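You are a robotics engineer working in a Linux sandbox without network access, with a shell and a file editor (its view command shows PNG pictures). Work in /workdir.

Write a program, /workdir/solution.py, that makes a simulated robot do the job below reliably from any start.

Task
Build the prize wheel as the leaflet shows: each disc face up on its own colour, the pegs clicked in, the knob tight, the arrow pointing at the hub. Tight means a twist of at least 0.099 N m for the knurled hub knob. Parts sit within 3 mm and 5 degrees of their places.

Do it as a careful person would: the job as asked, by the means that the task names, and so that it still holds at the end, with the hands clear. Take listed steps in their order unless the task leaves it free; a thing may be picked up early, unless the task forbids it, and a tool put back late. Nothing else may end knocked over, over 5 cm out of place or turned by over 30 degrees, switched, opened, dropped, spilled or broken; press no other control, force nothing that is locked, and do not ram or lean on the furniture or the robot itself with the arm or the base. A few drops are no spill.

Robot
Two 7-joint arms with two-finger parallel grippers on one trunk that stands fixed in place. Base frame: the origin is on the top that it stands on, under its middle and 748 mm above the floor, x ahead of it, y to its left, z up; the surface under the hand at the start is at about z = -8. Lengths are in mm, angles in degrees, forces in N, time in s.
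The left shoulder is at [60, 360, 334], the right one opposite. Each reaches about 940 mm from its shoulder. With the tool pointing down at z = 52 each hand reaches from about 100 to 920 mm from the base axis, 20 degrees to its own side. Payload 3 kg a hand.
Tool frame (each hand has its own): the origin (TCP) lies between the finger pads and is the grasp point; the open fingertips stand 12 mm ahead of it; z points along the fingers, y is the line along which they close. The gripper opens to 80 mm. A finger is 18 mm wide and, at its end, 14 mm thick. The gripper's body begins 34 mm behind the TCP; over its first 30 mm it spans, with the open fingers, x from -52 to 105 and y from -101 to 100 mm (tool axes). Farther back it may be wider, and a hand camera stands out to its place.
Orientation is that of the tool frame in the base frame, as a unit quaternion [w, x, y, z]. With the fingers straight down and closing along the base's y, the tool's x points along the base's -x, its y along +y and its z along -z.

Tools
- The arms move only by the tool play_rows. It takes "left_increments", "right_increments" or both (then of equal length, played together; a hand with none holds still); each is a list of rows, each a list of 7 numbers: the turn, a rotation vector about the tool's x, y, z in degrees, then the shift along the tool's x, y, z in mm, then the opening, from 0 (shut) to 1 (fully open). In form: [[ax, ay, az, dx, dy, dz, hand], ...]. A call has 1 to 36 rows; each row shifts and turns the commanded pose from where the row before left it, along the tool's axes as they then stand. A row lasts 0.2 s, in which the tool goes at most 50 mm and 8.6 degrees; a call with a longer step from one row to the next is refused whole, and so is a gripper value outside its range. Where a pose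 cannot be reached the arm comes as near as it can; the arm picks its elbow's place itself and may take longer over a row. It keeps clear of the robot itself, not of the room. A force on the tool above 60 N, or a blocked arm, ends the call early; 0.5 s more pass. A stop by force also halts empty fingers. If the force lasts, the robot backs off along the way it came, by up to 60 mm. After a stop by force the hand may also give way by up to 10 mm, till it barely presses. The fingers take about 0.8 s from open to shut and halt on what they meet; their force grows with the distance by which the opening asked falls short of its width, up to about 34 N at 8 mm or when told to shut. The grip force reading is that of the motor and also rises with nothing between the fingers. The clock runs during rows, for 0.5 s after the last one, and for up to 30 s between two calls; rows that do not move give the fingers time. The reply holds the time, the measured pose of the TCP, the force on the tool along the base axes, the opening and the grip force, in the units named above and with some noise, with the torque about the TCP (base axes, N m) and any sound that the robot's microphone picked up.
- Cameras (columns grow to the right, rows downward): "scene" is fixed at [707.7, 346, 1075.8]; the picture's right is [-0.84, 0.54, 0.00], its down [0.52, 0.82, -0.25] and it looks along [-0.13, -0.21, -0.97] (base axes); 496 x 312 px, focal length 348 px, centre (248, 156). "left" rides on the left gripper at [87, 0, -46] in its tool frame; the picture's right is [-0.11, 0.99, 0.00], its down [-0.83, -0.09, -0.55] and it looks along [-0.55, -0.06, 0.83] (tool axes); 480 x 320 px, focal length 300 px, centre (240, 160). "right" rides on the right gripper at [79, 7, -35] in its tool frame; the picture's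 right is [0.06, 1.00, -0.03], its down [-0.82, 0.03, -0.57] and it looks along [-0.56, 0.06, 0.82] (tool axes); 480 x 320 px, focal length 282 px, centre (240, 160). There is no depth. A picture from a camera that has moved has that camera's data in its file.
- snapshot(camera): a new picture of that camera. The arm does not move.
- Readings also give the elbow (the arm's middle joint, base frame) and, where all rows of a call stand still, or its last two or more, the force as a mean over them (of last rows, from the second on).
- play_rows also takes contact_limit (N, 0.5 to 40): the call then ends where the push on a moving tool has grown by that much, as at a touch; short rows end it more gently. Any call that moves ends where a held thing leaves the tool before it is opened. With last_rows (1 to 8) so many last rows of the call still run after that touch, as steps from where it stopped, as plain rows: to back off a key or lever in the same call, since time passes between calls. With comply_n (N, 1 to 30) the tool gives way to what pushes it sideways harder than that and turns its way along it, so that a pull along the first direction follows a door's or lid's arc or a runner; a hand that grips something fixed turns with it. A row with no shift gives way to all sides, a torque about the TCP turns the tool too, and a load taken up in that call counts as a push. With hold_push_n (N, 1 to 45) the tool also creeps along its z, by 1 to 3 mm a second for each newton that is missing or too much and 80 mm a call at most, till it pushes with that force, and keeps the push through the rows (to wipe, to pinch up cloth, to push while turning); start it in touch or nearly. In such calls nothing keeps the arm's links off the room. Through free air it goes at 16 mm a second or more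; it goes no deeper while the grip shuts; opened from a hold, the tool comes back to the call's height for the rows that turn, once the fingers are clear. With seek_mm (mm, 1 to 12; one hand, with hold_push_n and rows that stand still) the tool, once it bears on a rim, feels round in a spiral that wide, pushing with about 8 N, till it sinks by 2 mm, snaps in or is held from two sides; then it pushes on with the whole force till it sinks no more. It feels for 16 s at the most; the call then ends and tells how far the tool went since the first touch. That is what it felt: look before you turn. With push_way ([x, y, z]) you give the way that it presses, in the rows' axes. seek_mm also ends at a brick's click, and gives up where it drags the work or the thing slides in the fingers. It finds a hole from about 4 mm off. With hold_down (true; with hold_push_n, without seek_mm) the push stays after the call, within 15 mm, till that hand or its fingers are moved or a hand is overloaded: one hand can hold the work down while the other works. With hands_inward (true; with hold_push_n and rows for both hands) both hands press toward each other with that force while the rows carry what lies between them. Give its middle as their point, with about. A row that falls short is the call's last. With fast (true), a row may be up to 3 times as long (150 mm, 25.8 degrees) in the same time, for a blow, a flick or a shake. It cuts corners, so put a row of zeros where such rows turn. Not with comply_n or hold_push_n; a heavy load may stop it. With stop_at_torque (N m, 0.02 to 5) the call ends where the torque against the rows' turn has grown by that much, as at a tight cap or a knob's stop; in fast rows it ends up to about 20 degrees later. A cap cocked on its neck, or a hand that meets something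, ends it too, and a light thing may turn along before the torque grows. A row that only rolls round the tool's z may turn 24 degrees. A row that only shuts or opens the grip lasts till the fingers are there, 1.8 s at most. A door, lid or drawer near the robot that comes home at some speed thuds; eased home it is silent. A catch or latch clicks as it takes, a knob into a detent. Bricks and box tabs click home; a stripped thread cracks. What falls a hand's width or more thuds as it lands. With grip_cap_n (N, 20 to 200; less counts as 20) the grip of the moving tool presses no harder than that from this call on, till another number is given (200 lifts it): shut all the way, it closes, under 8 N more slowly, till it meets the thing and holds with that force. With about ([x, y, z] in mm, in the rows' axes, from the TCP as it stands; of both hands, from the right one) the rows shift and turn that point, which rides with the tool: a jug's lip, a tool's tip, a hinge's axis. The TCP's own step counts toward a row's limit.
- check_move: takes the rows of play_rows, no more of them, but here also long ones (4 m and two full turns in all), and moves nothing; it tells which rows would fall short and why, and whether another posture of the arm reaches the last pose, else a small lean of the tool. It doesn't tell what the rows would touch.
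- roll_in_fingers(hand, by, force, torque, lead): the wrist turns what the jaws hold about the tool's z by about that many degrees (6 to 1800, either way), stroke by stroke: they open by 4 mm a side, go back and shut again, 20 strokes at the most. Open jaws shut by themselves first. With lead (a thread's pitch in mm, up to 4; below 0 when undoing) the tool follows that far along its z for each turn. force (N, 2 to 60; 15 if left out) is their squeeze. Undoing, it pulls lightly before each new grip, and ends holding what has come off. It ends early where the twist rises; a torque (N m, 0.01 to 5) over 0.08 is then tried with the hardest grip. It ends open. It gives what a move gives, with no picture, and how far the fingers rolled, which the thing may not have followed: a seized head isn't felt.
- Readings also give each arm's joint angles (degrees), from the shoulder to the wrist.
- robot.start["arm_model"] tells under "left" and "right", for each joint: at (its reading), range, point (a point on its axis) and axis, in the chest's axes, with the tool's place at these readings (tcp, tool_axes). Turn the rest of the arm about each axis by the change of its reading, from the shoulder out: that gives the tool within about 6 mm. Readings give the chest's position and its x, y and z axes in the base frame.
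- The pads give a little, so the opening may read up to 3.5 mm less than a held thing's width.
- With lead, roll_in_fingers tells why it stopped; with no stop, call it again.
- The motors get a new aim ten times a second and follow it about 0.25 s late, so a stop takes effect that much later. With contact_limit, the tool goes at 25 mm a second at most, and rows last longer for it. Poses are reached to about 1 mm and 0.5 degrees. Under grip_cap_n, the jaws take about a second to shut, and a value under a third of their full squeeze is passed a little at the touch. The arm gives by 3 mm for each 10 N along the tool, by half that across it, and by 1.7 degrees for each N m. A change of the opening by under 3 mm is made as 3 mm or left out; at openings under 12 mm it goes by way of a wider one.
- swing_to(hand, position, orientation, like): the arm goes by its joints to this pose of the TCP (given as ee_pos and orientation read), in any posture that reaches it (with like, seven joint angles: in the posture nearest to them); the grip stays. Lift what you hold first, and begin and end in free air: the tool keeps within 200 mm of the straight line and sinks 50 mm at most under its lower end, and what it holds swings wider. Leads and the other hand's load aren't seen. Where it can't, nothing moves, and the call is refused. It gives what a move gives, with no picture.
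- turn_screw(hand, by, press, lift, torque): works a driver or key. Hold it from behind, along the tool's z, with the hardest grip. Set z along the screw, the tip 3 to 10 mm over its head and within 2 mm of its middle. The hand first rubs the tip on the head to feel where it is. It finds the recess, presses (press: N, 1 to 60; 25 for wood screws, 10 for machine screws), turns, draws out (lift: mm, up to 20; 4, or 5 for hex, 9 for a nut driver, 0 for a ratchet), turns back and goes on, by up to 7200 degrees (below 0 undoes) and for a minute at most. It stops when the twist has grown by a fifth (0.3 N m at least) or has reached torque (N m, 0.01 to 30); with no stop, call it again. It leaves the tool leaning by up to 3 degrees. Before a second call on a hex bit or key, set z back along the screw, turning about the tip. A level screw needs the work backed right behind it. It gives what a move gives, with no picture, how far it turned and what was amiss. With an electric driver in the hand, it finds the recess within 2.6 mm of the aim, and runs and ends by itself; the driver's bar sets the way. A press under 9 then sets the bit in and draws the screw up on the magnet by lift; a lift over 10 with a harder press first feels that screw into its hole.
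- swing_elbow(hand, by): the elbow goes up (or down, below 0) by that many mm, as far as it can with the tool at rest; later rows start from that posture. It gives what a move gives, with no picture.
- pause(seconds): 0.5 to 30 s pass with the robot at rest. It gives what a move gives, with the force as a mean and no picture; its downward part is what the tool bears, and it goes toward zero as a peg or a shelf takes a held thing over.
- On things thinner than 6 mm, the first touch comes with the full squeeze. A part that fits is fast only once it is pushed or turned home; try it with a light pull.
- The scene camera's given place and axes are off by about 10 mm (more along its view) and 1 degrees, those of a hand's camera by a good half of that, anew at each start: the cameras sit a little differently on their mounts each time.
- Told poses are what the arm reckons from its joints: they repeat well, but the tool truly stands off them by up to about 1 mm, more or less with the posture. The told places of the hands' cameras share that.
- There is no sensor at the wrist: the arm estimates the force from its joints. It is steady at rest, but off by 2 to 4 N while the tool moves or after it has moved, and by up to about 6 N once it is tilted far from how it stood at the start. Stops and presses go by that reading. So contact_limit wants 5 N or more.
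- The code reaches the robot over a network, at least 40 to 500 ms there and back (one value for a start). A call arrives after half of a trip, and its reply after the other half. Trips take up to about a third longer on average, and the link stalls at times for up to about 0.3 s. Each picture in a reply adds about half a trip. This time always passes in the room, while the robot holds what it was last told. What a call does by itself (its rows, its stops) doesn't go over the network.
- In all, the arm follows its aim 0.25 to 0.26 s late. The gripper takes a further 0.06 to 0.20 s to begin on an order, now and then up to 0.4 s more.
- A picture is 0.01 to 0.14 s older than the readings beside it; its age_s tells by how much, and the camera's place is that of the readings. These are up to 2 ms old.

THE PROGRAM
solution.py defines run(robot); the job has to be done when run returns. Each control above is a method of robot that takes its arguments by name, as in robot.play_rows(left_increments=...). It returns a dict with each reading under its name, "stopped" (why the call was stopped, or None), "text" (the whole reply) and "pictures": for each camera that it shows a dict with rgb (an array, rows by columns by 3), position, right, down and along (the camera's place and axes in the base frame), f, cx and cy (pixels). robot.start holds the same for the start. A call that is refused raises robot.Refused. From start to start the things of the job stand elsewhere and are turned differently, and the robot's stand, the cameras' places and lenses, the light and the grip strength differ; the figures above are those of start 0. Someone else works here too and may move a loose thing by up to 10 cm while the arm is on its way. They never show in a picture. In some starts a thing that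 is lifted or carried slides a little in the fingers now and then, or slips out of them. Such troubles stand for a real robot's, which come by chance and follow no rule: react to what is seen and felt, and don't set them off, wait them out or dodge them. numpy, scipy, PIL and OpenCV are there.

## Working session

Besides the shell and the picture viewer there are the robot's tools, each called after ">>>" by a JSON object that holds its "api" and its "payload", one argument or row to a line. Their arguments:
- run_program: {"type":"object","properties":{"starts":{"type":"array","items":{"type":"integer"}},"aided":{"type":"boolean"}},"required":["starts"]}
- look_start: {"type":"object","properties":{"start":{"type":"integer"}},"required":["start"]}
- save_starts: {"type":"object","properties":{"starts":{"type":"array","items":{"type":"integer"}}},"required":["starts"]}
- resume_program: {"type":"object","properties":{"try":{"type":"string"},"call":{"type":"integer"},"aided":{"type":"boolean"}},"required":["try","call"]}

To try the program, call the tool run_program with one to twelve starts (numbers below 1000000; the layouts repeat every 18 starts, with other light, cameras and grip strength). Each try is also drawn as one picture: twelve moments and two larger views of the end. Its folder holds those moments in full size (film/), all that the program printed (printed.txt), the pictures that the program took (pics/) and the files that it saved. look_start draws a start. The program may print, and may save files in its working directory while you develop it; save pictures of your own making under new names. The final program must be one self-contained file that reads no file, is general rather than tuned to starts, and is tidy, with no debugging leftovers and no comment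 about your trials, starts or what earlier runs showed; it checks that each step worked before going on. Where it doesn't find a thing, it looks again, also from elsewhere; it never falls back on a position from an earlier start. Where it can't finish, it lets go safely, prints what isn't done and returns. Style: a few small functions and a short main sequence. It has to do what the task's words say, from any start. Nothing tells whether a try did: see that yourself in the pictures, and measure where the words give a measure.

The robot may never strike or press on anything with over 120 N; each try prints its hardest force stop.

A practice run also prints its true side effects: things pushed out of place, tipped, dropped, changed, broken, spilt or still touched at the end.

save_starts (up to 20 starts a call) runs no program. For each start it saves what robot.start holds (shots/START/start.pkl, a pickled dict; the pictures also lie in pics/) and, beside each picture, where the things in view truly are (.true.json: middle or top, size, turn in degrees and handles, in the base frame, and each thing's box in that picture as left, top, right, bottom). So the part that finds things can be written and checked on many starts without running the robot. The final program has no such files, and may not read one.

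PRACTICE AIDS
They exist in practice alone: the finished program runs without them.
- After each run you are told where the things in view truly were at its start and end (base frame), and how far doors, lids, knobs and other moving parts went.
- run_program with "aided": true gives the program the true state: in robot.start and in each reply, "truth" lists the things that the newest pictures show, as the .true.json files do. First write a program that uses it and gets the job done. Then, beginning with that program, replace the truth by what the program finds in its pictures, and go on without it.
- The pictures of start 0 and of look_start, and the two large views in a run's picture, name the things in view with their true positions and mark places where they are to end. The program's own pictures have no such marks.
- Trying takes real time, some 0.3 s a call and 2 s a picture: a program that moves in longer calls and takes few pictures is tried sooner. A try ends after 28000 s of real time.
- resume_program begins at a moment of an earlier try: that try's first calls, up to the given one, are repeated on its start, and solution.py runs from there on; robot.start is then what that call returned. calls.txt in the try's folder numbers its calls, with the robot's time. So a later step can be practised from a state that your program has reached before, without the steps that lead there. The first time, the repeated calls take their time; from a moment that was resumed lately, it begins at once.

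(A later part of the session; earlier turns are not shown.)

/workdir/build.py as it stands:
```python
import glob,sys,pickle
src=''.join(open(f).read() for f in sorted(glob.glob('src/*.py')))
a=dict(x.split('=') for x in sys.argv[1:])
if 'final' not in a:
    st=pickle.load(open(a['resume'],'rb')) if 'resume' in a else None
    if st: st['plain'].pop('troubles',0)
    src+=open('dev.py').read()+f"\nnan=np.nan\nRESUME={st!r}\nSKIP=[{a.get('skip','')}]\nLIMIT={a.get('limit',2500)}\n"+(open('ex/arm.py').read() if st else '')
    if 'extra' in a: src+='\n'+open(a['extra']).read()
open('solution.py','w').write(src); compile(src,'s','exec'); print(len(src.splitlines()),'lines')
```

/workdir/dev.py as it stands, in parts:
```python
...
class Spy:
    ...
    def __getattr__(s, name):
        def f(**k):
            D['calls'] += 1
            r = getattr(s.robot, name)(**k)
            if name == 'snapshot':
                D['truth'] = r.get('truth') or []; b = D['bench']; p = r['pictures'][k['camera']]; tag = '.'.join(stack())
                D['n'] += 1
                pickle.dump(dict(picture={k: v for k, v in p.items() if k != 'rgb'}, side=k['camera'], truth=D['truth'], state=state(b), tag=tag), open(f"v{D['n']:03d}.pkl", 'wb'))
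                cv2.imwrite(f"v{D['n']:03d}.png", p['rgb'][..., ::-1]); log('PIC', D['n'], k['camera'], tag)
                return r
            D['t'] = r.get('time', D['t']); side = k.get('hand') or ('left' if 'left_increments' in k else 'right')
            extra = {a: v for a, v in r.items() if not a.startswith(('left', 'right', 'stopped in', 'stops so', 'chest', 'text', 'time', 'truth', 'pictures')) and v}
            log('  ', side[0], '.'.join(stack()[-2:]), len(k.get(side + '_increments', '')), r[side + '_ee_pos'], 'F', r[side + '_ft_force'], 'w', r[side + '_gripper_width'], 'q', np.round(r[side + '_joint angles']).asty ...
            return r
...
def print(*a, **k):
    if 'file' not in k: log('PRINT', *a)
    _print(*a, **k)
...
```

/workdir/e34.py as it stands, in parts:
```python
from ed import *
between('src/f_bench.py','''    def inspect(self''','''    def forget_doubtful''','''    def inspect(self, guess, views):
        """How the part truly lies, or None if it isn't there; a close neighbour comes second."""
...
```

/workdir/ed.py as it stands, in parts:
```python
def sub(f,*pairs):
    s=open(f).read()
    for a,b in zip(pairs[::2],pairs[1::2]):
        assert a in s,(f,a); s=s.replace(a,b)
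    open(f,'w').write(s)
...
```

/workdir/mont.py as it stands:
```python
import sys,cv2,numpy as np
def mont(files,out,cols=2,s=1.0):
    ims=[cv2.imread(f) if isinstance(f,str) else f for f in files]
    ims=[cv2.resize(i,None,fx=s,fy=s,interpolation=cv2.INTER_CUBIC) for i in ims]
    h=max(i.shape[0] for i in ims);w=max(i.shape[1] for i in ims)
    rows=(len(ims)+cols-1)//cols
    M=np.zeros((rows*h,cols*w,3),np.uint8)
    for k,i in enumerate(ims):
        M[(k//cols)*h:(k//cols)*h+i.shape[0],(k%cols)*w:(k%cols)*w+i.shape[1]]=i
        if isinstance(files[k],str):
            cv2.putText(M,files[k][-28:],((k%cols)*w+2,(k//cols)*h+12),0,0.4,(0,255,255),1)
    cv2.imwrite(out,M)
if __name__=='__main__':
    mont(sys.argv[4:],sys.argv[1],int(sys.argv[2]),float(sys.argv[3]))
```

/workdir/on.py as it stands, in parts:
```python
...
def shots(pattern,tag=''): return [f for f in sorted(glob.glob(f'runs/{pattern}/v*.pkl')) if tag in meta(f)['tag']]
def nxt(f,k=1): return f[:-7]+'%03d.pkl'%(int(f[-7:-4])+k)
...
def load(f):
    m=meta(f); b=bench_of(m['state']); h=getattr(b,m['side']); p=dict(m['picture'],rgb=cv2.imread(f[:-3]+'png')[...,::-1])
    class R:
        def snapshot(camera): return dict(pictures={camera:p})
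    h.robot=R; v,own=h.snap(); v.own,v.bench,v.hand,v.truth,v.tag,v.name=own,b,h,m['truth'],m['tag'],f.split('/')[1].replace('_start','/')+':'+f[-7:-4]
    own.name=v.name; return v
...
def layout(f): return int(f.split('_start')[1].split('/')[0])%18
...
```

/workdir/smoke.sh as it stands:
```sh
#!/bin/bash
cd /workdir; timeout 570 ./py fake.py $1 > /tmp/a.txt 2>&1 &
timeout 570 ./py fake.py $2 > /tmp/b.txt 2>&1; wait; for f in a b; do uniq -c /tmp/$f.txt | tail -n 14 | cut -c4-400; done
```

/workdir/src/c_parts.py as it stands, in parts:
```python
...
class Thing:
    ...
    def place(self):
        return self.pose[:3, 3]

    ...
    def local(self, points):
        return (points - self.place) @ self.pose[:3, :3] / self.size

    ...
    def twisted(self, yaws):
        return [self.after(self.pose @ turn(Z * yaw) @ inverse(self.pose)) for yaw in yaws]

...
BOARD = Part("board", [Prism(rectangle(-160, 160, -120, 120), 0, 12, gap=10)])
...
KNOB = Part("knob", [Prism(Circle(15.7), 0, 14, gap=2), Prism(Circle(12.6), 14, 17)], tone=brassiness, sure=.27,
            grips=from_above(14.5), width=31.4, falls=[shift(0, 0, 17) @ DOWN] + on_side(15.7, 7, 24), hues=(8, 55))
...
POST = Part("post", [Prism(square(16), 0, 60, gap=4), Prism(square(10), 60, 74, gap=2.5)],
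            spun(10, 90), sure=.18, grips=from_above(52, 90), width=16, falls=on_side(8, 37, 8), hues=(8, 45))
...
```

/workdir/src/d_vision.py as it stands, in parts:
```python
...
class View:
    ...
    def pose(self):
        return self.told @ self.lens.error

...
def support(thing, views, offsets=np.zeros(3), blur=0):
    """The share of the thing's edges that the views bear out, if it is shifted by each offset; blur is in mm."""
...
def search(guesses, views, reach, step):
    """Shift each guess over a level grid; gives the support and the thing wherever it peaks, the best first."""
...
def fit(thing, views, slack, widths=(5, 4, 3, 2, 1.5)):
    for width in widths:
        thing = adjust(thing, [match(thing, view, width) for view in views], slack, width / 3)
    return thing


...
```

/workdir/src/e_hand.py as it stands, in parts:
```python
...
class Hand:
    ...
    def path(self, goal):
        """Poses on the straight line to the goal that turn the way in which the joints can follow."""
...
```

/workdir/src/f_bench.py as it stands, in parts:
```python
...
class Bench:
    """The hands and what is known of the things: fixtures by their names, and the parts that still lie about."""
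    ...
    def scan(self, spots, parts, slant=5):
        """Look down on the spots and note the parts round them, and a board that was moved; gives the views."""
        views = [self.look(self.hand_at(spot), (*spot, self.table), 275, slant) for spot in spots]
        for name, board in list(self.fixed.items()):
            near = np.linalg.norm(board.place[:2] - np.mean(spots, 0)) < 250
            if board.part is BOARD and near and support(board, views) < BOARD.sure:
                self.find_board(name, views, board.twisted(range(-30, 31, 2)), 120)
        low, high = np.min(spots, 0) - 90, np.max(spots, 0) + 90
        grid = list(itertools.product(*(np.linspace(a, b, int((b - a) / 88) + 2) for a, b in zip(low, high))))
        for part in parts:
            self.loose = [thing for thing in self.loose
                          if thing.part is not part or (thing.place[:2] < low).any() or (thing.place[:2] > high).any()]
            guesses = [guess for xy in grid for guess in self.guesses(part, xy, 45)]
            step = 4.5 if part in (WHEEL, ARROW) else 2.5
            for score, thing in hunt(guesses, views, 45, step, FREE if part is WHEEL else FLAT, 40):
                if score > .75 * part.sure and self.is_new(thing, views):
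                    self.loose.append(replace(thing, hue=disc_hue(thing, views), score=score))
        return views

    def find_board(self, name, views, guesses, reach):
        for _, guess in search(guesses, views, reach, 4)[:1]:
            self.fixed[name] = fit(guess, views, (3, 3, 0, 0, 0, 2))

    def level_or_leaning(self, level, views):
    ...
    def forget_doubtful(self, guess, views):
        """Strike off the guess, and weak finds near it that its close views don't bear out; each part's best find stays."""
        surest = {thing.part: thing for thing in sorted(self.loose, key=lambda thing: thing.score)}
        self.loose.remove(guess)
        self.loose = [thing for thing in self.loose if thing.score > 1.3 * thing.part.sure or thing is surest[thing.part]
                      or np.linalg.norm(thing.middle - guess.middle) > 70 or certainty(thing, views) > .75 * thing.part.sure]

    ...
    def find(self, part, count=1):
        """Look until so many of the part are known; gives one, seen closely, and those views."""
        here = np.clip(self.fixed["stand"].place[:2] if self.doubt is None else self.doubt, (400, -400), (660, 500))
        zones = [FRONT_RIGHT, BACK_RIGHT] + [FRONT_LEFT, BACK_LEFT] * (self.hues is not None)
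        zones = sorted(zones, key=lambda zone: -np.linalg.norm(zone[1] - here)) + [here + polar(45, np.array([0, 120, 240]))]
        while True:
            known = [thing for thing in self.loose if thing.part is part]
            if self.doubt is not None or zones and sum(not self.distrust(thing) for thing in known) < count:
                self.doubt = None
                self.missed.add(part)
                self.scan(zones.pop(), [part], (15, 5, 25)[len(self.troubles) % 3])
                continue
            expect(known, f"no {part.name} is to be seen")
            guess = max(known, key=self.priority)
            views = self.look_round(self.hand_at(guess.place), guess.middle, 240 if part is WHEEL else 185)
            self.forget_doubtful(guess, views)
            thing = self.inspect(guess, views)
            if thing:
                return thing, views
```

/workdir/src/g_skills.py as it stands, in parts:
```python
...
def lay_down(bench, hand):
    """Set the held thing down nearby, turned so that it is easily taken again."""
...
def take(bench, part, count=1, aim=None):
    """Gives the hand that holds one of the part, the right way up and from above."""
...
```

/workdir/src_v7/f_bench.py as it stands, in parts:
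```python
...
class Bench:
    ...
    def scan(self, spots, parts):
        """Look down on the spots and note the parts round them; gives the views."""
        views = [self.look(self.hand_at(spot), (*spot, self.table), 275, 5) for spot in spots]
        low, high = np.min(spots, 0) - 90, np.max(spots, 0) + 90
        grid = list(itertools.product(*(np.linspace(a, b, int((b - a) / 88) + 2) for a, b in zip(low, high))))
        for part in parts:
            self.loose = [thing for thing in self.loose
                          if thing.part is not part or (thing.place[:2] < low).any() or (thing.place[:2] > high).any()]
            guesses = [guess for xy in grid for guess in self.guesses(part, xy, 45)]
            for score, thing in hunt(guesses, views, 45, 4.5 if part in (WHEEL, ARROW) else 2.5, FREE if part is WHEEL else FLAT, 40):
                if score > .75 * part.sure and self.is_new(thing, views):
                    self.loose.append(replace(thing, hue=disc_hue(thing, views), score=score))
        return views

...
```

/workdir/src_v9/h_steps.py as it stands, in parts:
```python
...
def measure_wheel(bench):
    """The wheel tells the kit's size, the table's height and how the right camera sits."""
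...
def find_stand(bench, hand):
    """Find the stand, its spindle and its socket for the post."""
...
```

View /tmp/m.png

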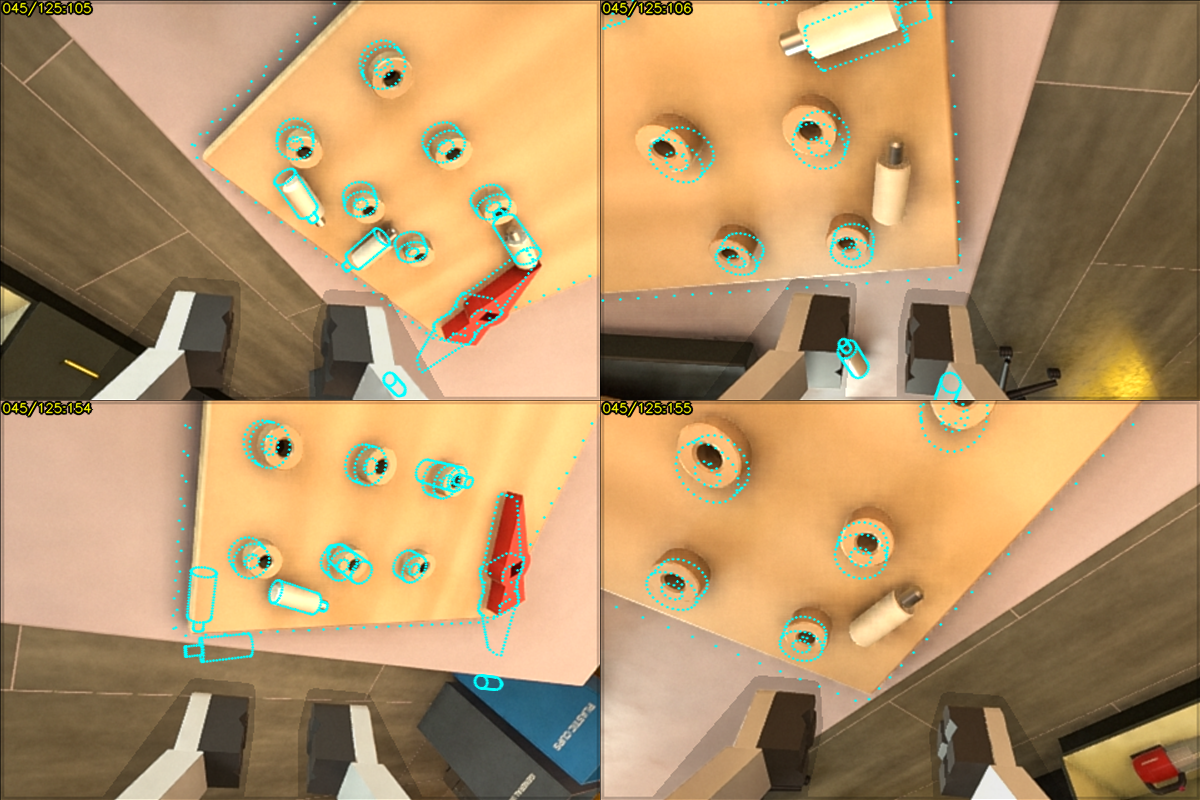

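```bash
cd /workdir && cat > t105.py <<'E'
from on import *
seen=set()
for r in sorted(glob.glob('runs/045*'))+sorted(glob.glob('runs/04[12]*')):
    r=r[5:]; F=shots(r,'survey_left.scan')[:6]; V=[load(f) for f in F]
    P=[load(f) for f in shots(r,'place_peg.take.find.look_round')[:12]]; b=P[0].bench; B=b.fixed['left board']
    free=fit(B,V,(3,3,0,0,0,2,4))
    H=[]
    for h in B.load:
        g=search([h],P,7,1); 
        if g:
            f=fit(g[0][1],P,(2,2)); H.append(np.r_[B.local(f.place)[:2]*B.size-B.local(h.place)[:2]*B.size,support(f,P)])
    H=np.array(H)
    print(r,layout(F[0]),f'kit {b.size:.3f} board {free.size:.3f} sup {support(B,V):.2f}>{support(free,V):.2f}','dx',H[:,0].round(1),'dy',H[:,1].round(1),H[:,2].min().round(2))
E
./py t105.py
```

```text
045_start111 3 kit 0.944 board 0.941 sup 0.38>0.44 dx [-0.1 -0.1 -0.1 -0.1 -0.  -0.1] dy [0.1 0.1 0.1 0.2 0.1 0.1] 0.39
045_start112 4 kit 1.039 board 1.035 sup 0.48>0.56 dx [ 0.2  0.1 -0.1  0.3  0.1  0. ] dy [-0.5 -0.4 -0.3 -0.3 -0.3 -0.3] 0.37
045_start113 5 kit 0.932 board 0.926 sup 0.49>0.56 dx [-0.3 -0.3 -0.3 -0.3 -0.4 -0.2] dy [ 0.3 -0.1 -0.1 -0.  -0.1 -0.3] 0.06
045_start114 6 kit 0.945 board 0.941 sup 0.41>0.46 dx [-0.3 -0.  -0.3 -0.2 -0.1  0.1] dy [ 0.2 -0.  -0.4  0.1 -0.2 -0.3] 0.3
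045_start117 9 kit 0.947 board 0.935 sup 0.31>0.39 dx [ 0.1  0.1 -0.   0.4  0.3  0.1] dy [-0.  -0.6 -0.4  0.  -0.3 -0.3] 0.36
045_start120 12 kit 0.944 board 0.935 sup 0.44>0.49 dx [0.3 0.5 0.5 0.3 0.5 0.3] dy [-0.1 -0.1 -0.  -0.   0.   0. ] 0.36
045_start125 17 kit 0.985 board 0.981 sup 0.54>0.62 dx [ 0.1 -0.7 -1.2  0.2 -0.7 -1.3] dy [5.5 5.5 5.5 6.2 5.9 6.1] 0.33
045_start128 2 kit 0.987 board 0.983 sup 0.43>0.49 dx [0.6 0.4 0.1 0.8 0.7 0.2] dy [-0.1 -0.  -0.2  0.2  0.1 -0.2] 0.22
041_start100 10 kit 0.946 board 0.940 sup 0.44>0.53 dx [-1.5 -1.2 -0.8 -1.6 -1.5 -0.9] dy [-2.9 -3.  -3.  -3.3 -3.2 -3.2] 0.28
041_start101 11 kit 1.047 board 1.039 sup 0.48>0.62 dx [0.9 0.8 0.7 1.1 0.8 0.9] dy [-0.   0.5  0.4  0.5  0.2  0.4] 0.33
041_start102 12 kit 0.944 board 0.938 sup 0.42>0.50 dx [1.3 1.  1.  1.4 1.4 1.3] dy [0.9 0.9 1.  0.8 0.9 0.8] 0.36
041_start95 5 kit 0.930 board 0.925 sup 0.48>0.54 dx [0.7 0.9 1.  0.8 1.  1.1] dy [ 0.2 -0.1 -0.1 -0.3 -0.3 -0.5] 0.0
041_start96 6 kit 0.944 board 0.946 sup 0.37>0.35 dx [-0.7 -0.2  0.1 -0.4 -0.2  0.2] dy [ 0.1 -0.1 -0.2 -0.4 -0.6 -0.6] 0.32Traceback (most recent call last):
  File "/workdir/t105.py", line 13, in <module>
    print(r,layout(F[0]),f'kit {b.size:.3f} board {free.size:.3f} sup {support(B,V):.2f}>{support(free,V):.2f}','dx',H[:,0].round(1),'dy',H[:,1].round(1),H[:,2].min().round(2))
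                                                                                                                     ~^^^^^
IndexError: too many indices for array: array is 1-dimensional, but 2 were indexed
```

```bash
cd /workdir && cat > e35.py <<'E'
from ed import *
f='src/f_bench.py'
sub(f,'''        """Look down on the spots and note the parts round them, and a board that was moved; gives the views."""
''','''        """Look down on the spots and note the parts round them; gives the views."""
''','''        for name, board in list(self.fixed.items()):
            near = np.linalg.norm(board.place[:2] - np.mean(spots, 0)) < 250
            if board.part is BOARD and near and support(board, views) < BOARD.sure:
                self.find_board(name, views, board.twisted(range(-30, 31, 2)), 120)
''','''        self.follow_boards(views, np.mean(spots, 0), 120)
''','''            self.fixed[name] = fit(guess, views, (3, 3, 0, 0, 0, 2))
''','''            seen = fit(guess, views, (3, 3, 0, 0, 0, 2))
            if name not in self.fixed or support(seen, views) > support(self.fixed[name], views) + .12:
                self.fixed[name] = seen

    def follow_boards(self, views, xy, reach):
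        """Find anew a board near this spot that is no longer where it was."""
        for name, board in list(self.fixed.items()):
            if board.part is BOARD and np.linalg.norm(board.place[:2] - xy) < 250 and support(board, views) < BOARD.sure:
                self.find_board(name, views, board.twisted(range(-reach // 4, reach // 4 + 1, 2)), reach)
''','''            self.forget_doubtful(guess, views)
''','''            self.follow_boards(views, guess.place[:2], 8)
            self.forget_doubtful(guess, views)
''')
sub('dev.py',"""'w', r[side + '_gripper_width'], 'q'""","""'w', r[side + '_gripper_width'], f"g{r[side + '_gripper_force']:.0f}" if side + '_gripper_force' in r else '', 'q'""")
E
python3 e35.py; cat > t106.py <<'E'
from on import *
for r in (sorted(glob.glob('runs/045*'))+sorted(glob.glob('runs/04[12]*')))[int(sys.argv[1])::2]:
    r=r[5:]; F=shots(r,'find.look_round')[::2]; cur={}; old={}; out=[]; t0=time.process_time()
    for f in F[:40]:
        if not os.path.exists(nxt(f)): continue
        V=[load(f),load(nxt(f))]; b=V[1].bench; v=V[1]
        for n in 'left board','right board':
            if n in b.fixed:
                if n not in old or abs(old[n]-b.fixed[n].pose).max()>1e-6: old[n]=b.fixed[n].pose; cur[n]=b.fixed[n]
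                b.fixed[n]=cur[n]
        b.follow_boards(V,(v.pose[:3,3]+185*v.pose[:3,2])[:2],8)
        for n in cur:
            if b.fixed[n] is not cur[n]: out.append(f"{f[-7:-4]}{n[0]} {(b.fixed[n].place-old[n][:3,3])[:2].round(1)} {support(cur[n],V):.2f}>{support(b.fixed[n],V):.2f}"); cur[n]=b.fixed[n]
    print(r,round(time.process_time()-t0),*out,flush=True)
E
(./py t106.py 0 & ./py t106.py 1; wait) | cut -c1-330
```

```text
045_start111 2
045_start112 2
045_start113 2
045_start114 2
045_start120 2 074l [1.8 1.4] 0.17>0.36
045_start117 2
045_start128 2 013r [-0.9 -1.1] 0.09>0.22
045_start125 2 089l [-2.   4.6] 0.13>0.38
041_start101 1
041_start100 3 108l [-0.8 -1.9] 0.15>0.30 147l [-2.8 -4.9] 0.14>0.37
041_start95 2
041_start102 2
041_start97 3 103l [-2.1  0.2] 0.12>0.26 124l [-5.1  0.1] 0.17>0.33
041_start96 2
041_start99 3
041_start98 3 013r [-1.6 -1.1] 0.11>0.25 055l [ 1.8 -1.3] 0.17>0.31 177l [-0.5 -2.4] 0.13>0.27
042_start104 1
042_start103 2
042_start106 2 085l [4.7 1.2] 0.11>0.25
042_start105 2 151r [-1.3  1.3] 0.15>0.29
042_start108 2
042_start107 3
042_start110 2
042_start109 2
```

```bash
cd /workdir; cat > ex/cap.py <<'E'
def _run(robot):
    bench = Bench(robot); hand = bench.right
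    measure_wheel(bench); find_stand(bench, hand)
    take(bench, POST); lay_down(bench, hand)
    take(bench, KNOB); lay_down(bench, hand)
E
python3 build.py extra=ex/cap.py
```

```text
1901 lines
```

>>> {"api": "run_program", "payload": {
  "starts": [120],
  "aided": true
}}

```text
start 120: the program ran to its end; ended at 108 s after 54 calls; force stops 0; side effects: the hand isn't clear of pw knob; picture: runs/046_start120/film.png
truly, at the start (base frame, mm): prize wheel stand middle [473.0, 20.0, 31.0], turned 74.0 degrees; nylon bearing middle [561.0, -207.0, 13.0], turned 102.0 degrees; six-colour prize wheel middle [426.0, -292.0, 24.0], turned 36.0 degrees; red prize disc middle [352.0, 271.0, 15.0], turned -168.0 degrees; yellow prize disc middle [446.0, 416.0, 15.0], turned 50.0 degrees; green prize disc middle [365.0, 346.0, 15.0], turned -30.0 degrees; orange prize disc middle [370.0, 408.0, 15.0], turned -126.0 degrees; blue prize disc middle [473.0, 323.0, 15.0], turned 81.0 degrees; purple prize disc middle [441.0, 257.0, 15.0], turned 7.0 degrees; pointer post middle [601.0, -328.0, 42.0], turned 28.0 degrees; arrow pointer middle [548.0, 432.0, 13.0], turned 131.0 degrees; rim peg middle [577.0, 172.0, 2.0], turned -25.0 degrees; rim peg middle [512.0, 268.0, 13.0], turned 56.0 degrees; rim peg middle [569.0, 370.0, 13.0], turned 129.0 degrees; rim peg middle [653.0, 152.0, 2.0], turned 145.0 degrees; rim peg middle [618.0, 277.0, 13.0], turned -128.0 degrees
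truly, at the end (base frame, mm): prize wheel stand middle [473.0, 20.0, 31.0], turned 74.0 degrees; red prize disc middle [352.0, 271.0, 15.0], turned -168.0 degrees; yellow prize disc middle [446.0, 416.0, 15.0], turned 50.0 degrees; green prize disc middle [365.0, 346.0, 15.0], turned -30.0 degrees; orange prize disc middle [370.0, 408.0, 15.0], turned -126.0 degrees; blue prize disc middle [473.0, 323.0, 15.0], turned 81.0 degrees; purple prize disc middle [441.0, 257.0, 15.0], turned 7.0 degrees; pointer post middle [642.0, -80.0, 31.0], turned 0.0 degrees; arrow pointer middle [548.0, 432.0, 13.0], turned 131.0 degrees; rim peg middle [577.0, 172.0, 2.0], turned -25.0 degrees; rim peg middle [512.0, 268.0, 13.0], turned 56.0 degrees; rim peg middle [569.0, 370.0, 13.0], turned 129.0 degrees; rim peg middle [653.0, 152.0, 2.0], turned 145.0 degrees; rim peg middle [618.0, 277.0, 13.0], turned -128.0 degrees; rim peg middle [667.0, 339.0, 2.0], turned -58.0 degrees; knurled hub knob middle [640.0, -20.0, 4.0], turned -89.0 degrees
end 108.3 calls 54 pics 15 MB 233
```

```bash
cd /workdir && grep "grip.open\|lift.move\|lay_down\|travel.fly" runs/046_start120/log.txt | tr -s ' ' | cut -c1-120 | tail -22
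```

```text
 11 24.6 r travel.fly 14 [662.4, -319.3, 186.6] F [-1.4, 1.3, 0.5] w 79.9 g0 q [-24 79 11 95 -8] 
 13 27.3 r travel.fly 7 [642.6, -171.2, 187.6] F [-1.6, 2.4, 0.7] w 79.9 g0 q [-20 76 16 96 4] 
 15 30.2 r travel.fly 7 [658.0, -64.6, 186.6] F [1.0, 1.0, 3.1] w 79.9 g0 q [-18 78 38 86 38] 
 17 40.1 r travel.fly 8 [543.6, 36.2, 307.6] F [0.7, 1.8, 2.9] w 79.9 g0 q [-17 89 39 89 53] 
 19 44.2 r travel.fly 11 [596.1, -307.3, 149.8] F [-0.9, 0.6, 0.9] w 79.9 g0 q [-34 127 12 42 50] 
 21 47.7 r travel.fly 11 [580.6, -340.2, 149.6] F [0.2, 1.3, 1.4] w 79.9 g0 q [-18 136 3 29 -58] 
 23 52.1 r travel.fly 7 [600.4, -329.8, 126.4] F [-0.1, -0.7, 0.8] w 29.2 g0 q [-22 129 12 34 -32] 
 29 62.3 r grip.open 1 [600.4, -328.5, 56.6] F [0.1, 0.9, 1.7] w 15.0 g19 q [-16 128 18 26 -37] 
 30 63.3 r grip.open 1 [600.3, -328.5, 56.6] F [0.1, 1.1, 1.6] w 15.0 g19 q [-16 128 18 26 -37] 
 31 64.7 r lift.move 3 [599.8, -328.4, 80.3] F [0.3, 1.1, 1.3] w 15.0 g19 q [-18 128 16 28 -35] 
 32 66.3 r grip.open 1 [600.0, -328.6, 80.2] F [0.3, 1.1, 1.6] w 15.0 g65 q [-18 128 16 28 -35] 
 33 67.3 r grip.open 1 [600.0, -328.6, 80.2] F [0.2, 1.1, 1.5] w 15.0 g65 q [-18 128 16 28 -35] 
 34 71.0 r travel.fly 11 [640.4, -80.1, 75.0] F [1.0, 1.0, 1.0] w 15.0 g65 q [-18 105 18 39 14] 
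 35 74.8 r lay_down.feel_to 19 [641.0, -79.8, 45.2] F [0.2, -0.7, 2.2] w 15.0 g65 q [-17 104 19 36 13] {'stopped': 'TOUC
 38 80.0 r travel.fly 9 [560.4, -258.8, 120.3] F [-0.3, 0.6, 0.8] w 24.1 g0 q [-38 132 18 37 51] 
 40 83.6 r travel.fly 11 [545.6, -293.3, 121.7] F [0.3, -0.3, 0.0] w 24.1 g0 q [-21 142 3 24 -51] 
 42 87.3 r travel.fly 7 [565.6, -279.7, 73.6] F [-1.1, 0.3, 1.1] w 43.9 g0 q [-20 134 19 26 -35] 
 48 95.7 r grip.open 1 [565.1, -280.2, 21.0] F [1.0, -0.5, 2.6] w 28.6 g65 q [-15 132 23 20 -37] 
 49 96.8 r grip.open 1 [565.1, -280.2, 21.0] F [1.0, -0.5, 2.6] w 28.6 g65 q [-15 132 23 20 -37] 
 50 98.1 r lift.move 3 [564.8, -280.2, 44.6] F [-0.5, -0.4, -0.7] w 28.6 g65 q [-17 133 20 22 -35] 
 51 101.8 r travel.fly 11 [639.7, -19.9, 41.0] F [-0.7, -0.6, 0.2] w 28.6 g65 q [ 0 97 1 38 -90] 
 52 105.7 r lay_down.feel_to 19 [640.8, -19.6, 9.2] F [0.1, 0.4, 1.5] w 28.6 g65 q [ 0 95 0 35 -90] {'stopped': 'TOUCH'}
```

```bash
cd /workdir; python3 build.py limit=2600 && ./smoke.sh "4 slip=peg" "7" | cut -c1-200
```

```text
1895 lines
   1 Mishap: the peg slipped out of the fingers
   1 end 807.8000000000382 calls 625 pics 160 MB 260
   1 cpu 144 [('wh', 0, 0, 22), ('be', 0, 0, 1), ('kn', 0, 0, 52), ('po', -81, 119, 0), ('di', 63, 22, 22), ('di', -50, 43, 22), ('di', -63, -21, 22), ('di', 13, 65, 22), ('di', -13, -65, 22), ('di', 
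   1 peak MB 260
   1 end 853.4000000000487 calls 646 pics 181 MB 263
   1 cpu 183 [('wh', 0, 0, 21), ('be', 0, 0, 1), ('kn', 0, 0, 49), ('po', -83, 106, 0), ('di', 49, 38, 21), ('di', -58, 23, 21), ('di', -49, -38, 21), ('di', -9, 62, 21), ('di', 9, -62, 21), ('di', 58
   1 peak MB 263
```

>>> {"api": "run_program", "payload": {
  "starts": [129,130,131,132,133,134,135,136],
  "aided": true
}}

```text
start 129: the simulator could not run this start; take another

start 130: the simulator could not run this start; take another

start 131: the simulator could not run this start; take another

start 132: the simulator could not run this start; take another

start 133: the simulator could not run this start; take another

start 134: the simulator could not run this start; take another

start 135: the simulator could not run this start; take another

start 136: the simulator could not run this start; take another
```

```bash
cd /workdir && free -m && ps aux --sort=-rss | head -8 && df -h /workdir /tmp | cat && ls runs | tail -20
```

```text
               total        used        free      shared  buff/cache   available
Mem:            3984         416        3043          13         820        3567
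Swap:              0           0           0
USER       PID %CPU %MEM    VSZ   RSS TTY      STAT START   TIME COMMAND
root         1  0.4  0.3  66724 14836 ?        S<Ll Jan04   7:09 /process_api --firecracker-init --addr 0.0.0.0:2024 --max-ws-buffer-size 32768 --block-local-connections --log-vsock-port 5002 --control-vsock-port 5001 --listen-vsock-port 2024 --tcp-readiness-only --auth-required
agent     2433  0.0  0.1   7112  4216 ?        R    21:59   0:00 ps aux --sort=-rss
agent      450  0.0  0.0   6152  3640 ?        Ss   Jan04   0:01 bash /dev/fd/3
agent     2428  0.0  0.0   6152  3384 ?        S    21:59   0:00 bash /dev/fd/3
agent     2434  0.0  0.0   7696  3208 ?        S    21:59   0:00 head -8
agent     2429  0.0  0.0   5892  2896 ?        S    21:59   0:00 bash /dev/fd/3
Filesystem      Size  Used Avail Use% Mounted on
/dev/vda        252G   14G   68G  17% /
/dev/vda        252G   14G   68G  17% /
044_start110
044_start84
044_start99
045_start111
045_start112
045_start113
045_start114
045_start117
045_start120
045_start125
045_start128
046_start120
047_start129
047_start130
047_start131
047_start132
047_start133
047_start134
047_start135
047_start136
```

```bash
cd /workdir && cat build.py
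```

```text
import glob,sys,pickle
src=''.join(open(f).read() for f in sorted(glob.glob('src/*.py')))
a=dict(x.split('=') for x in sys.argv[1:])
if 'final' not in a:
    st=pickle.load(open(a['resume'],'rb')) if 'resume' in a else None
    if st: st['plain'].pop('troubles',0)
    src+=open('dev.py').read()+f"\nnan=np.nan\nRESUME={st!r}\nSKIP=[{a.get('skip','')}]\nLIMIT={a.get('limit',2500)}\n"+(open('ex/arm.py').read() if st else '')
    if 'extra' in a: src+='\n'+open(a['extra']).read()
open('solution.py','w').write(src); compile(src,'s','exec'); print(len(src.splitlines()),'lines')
```

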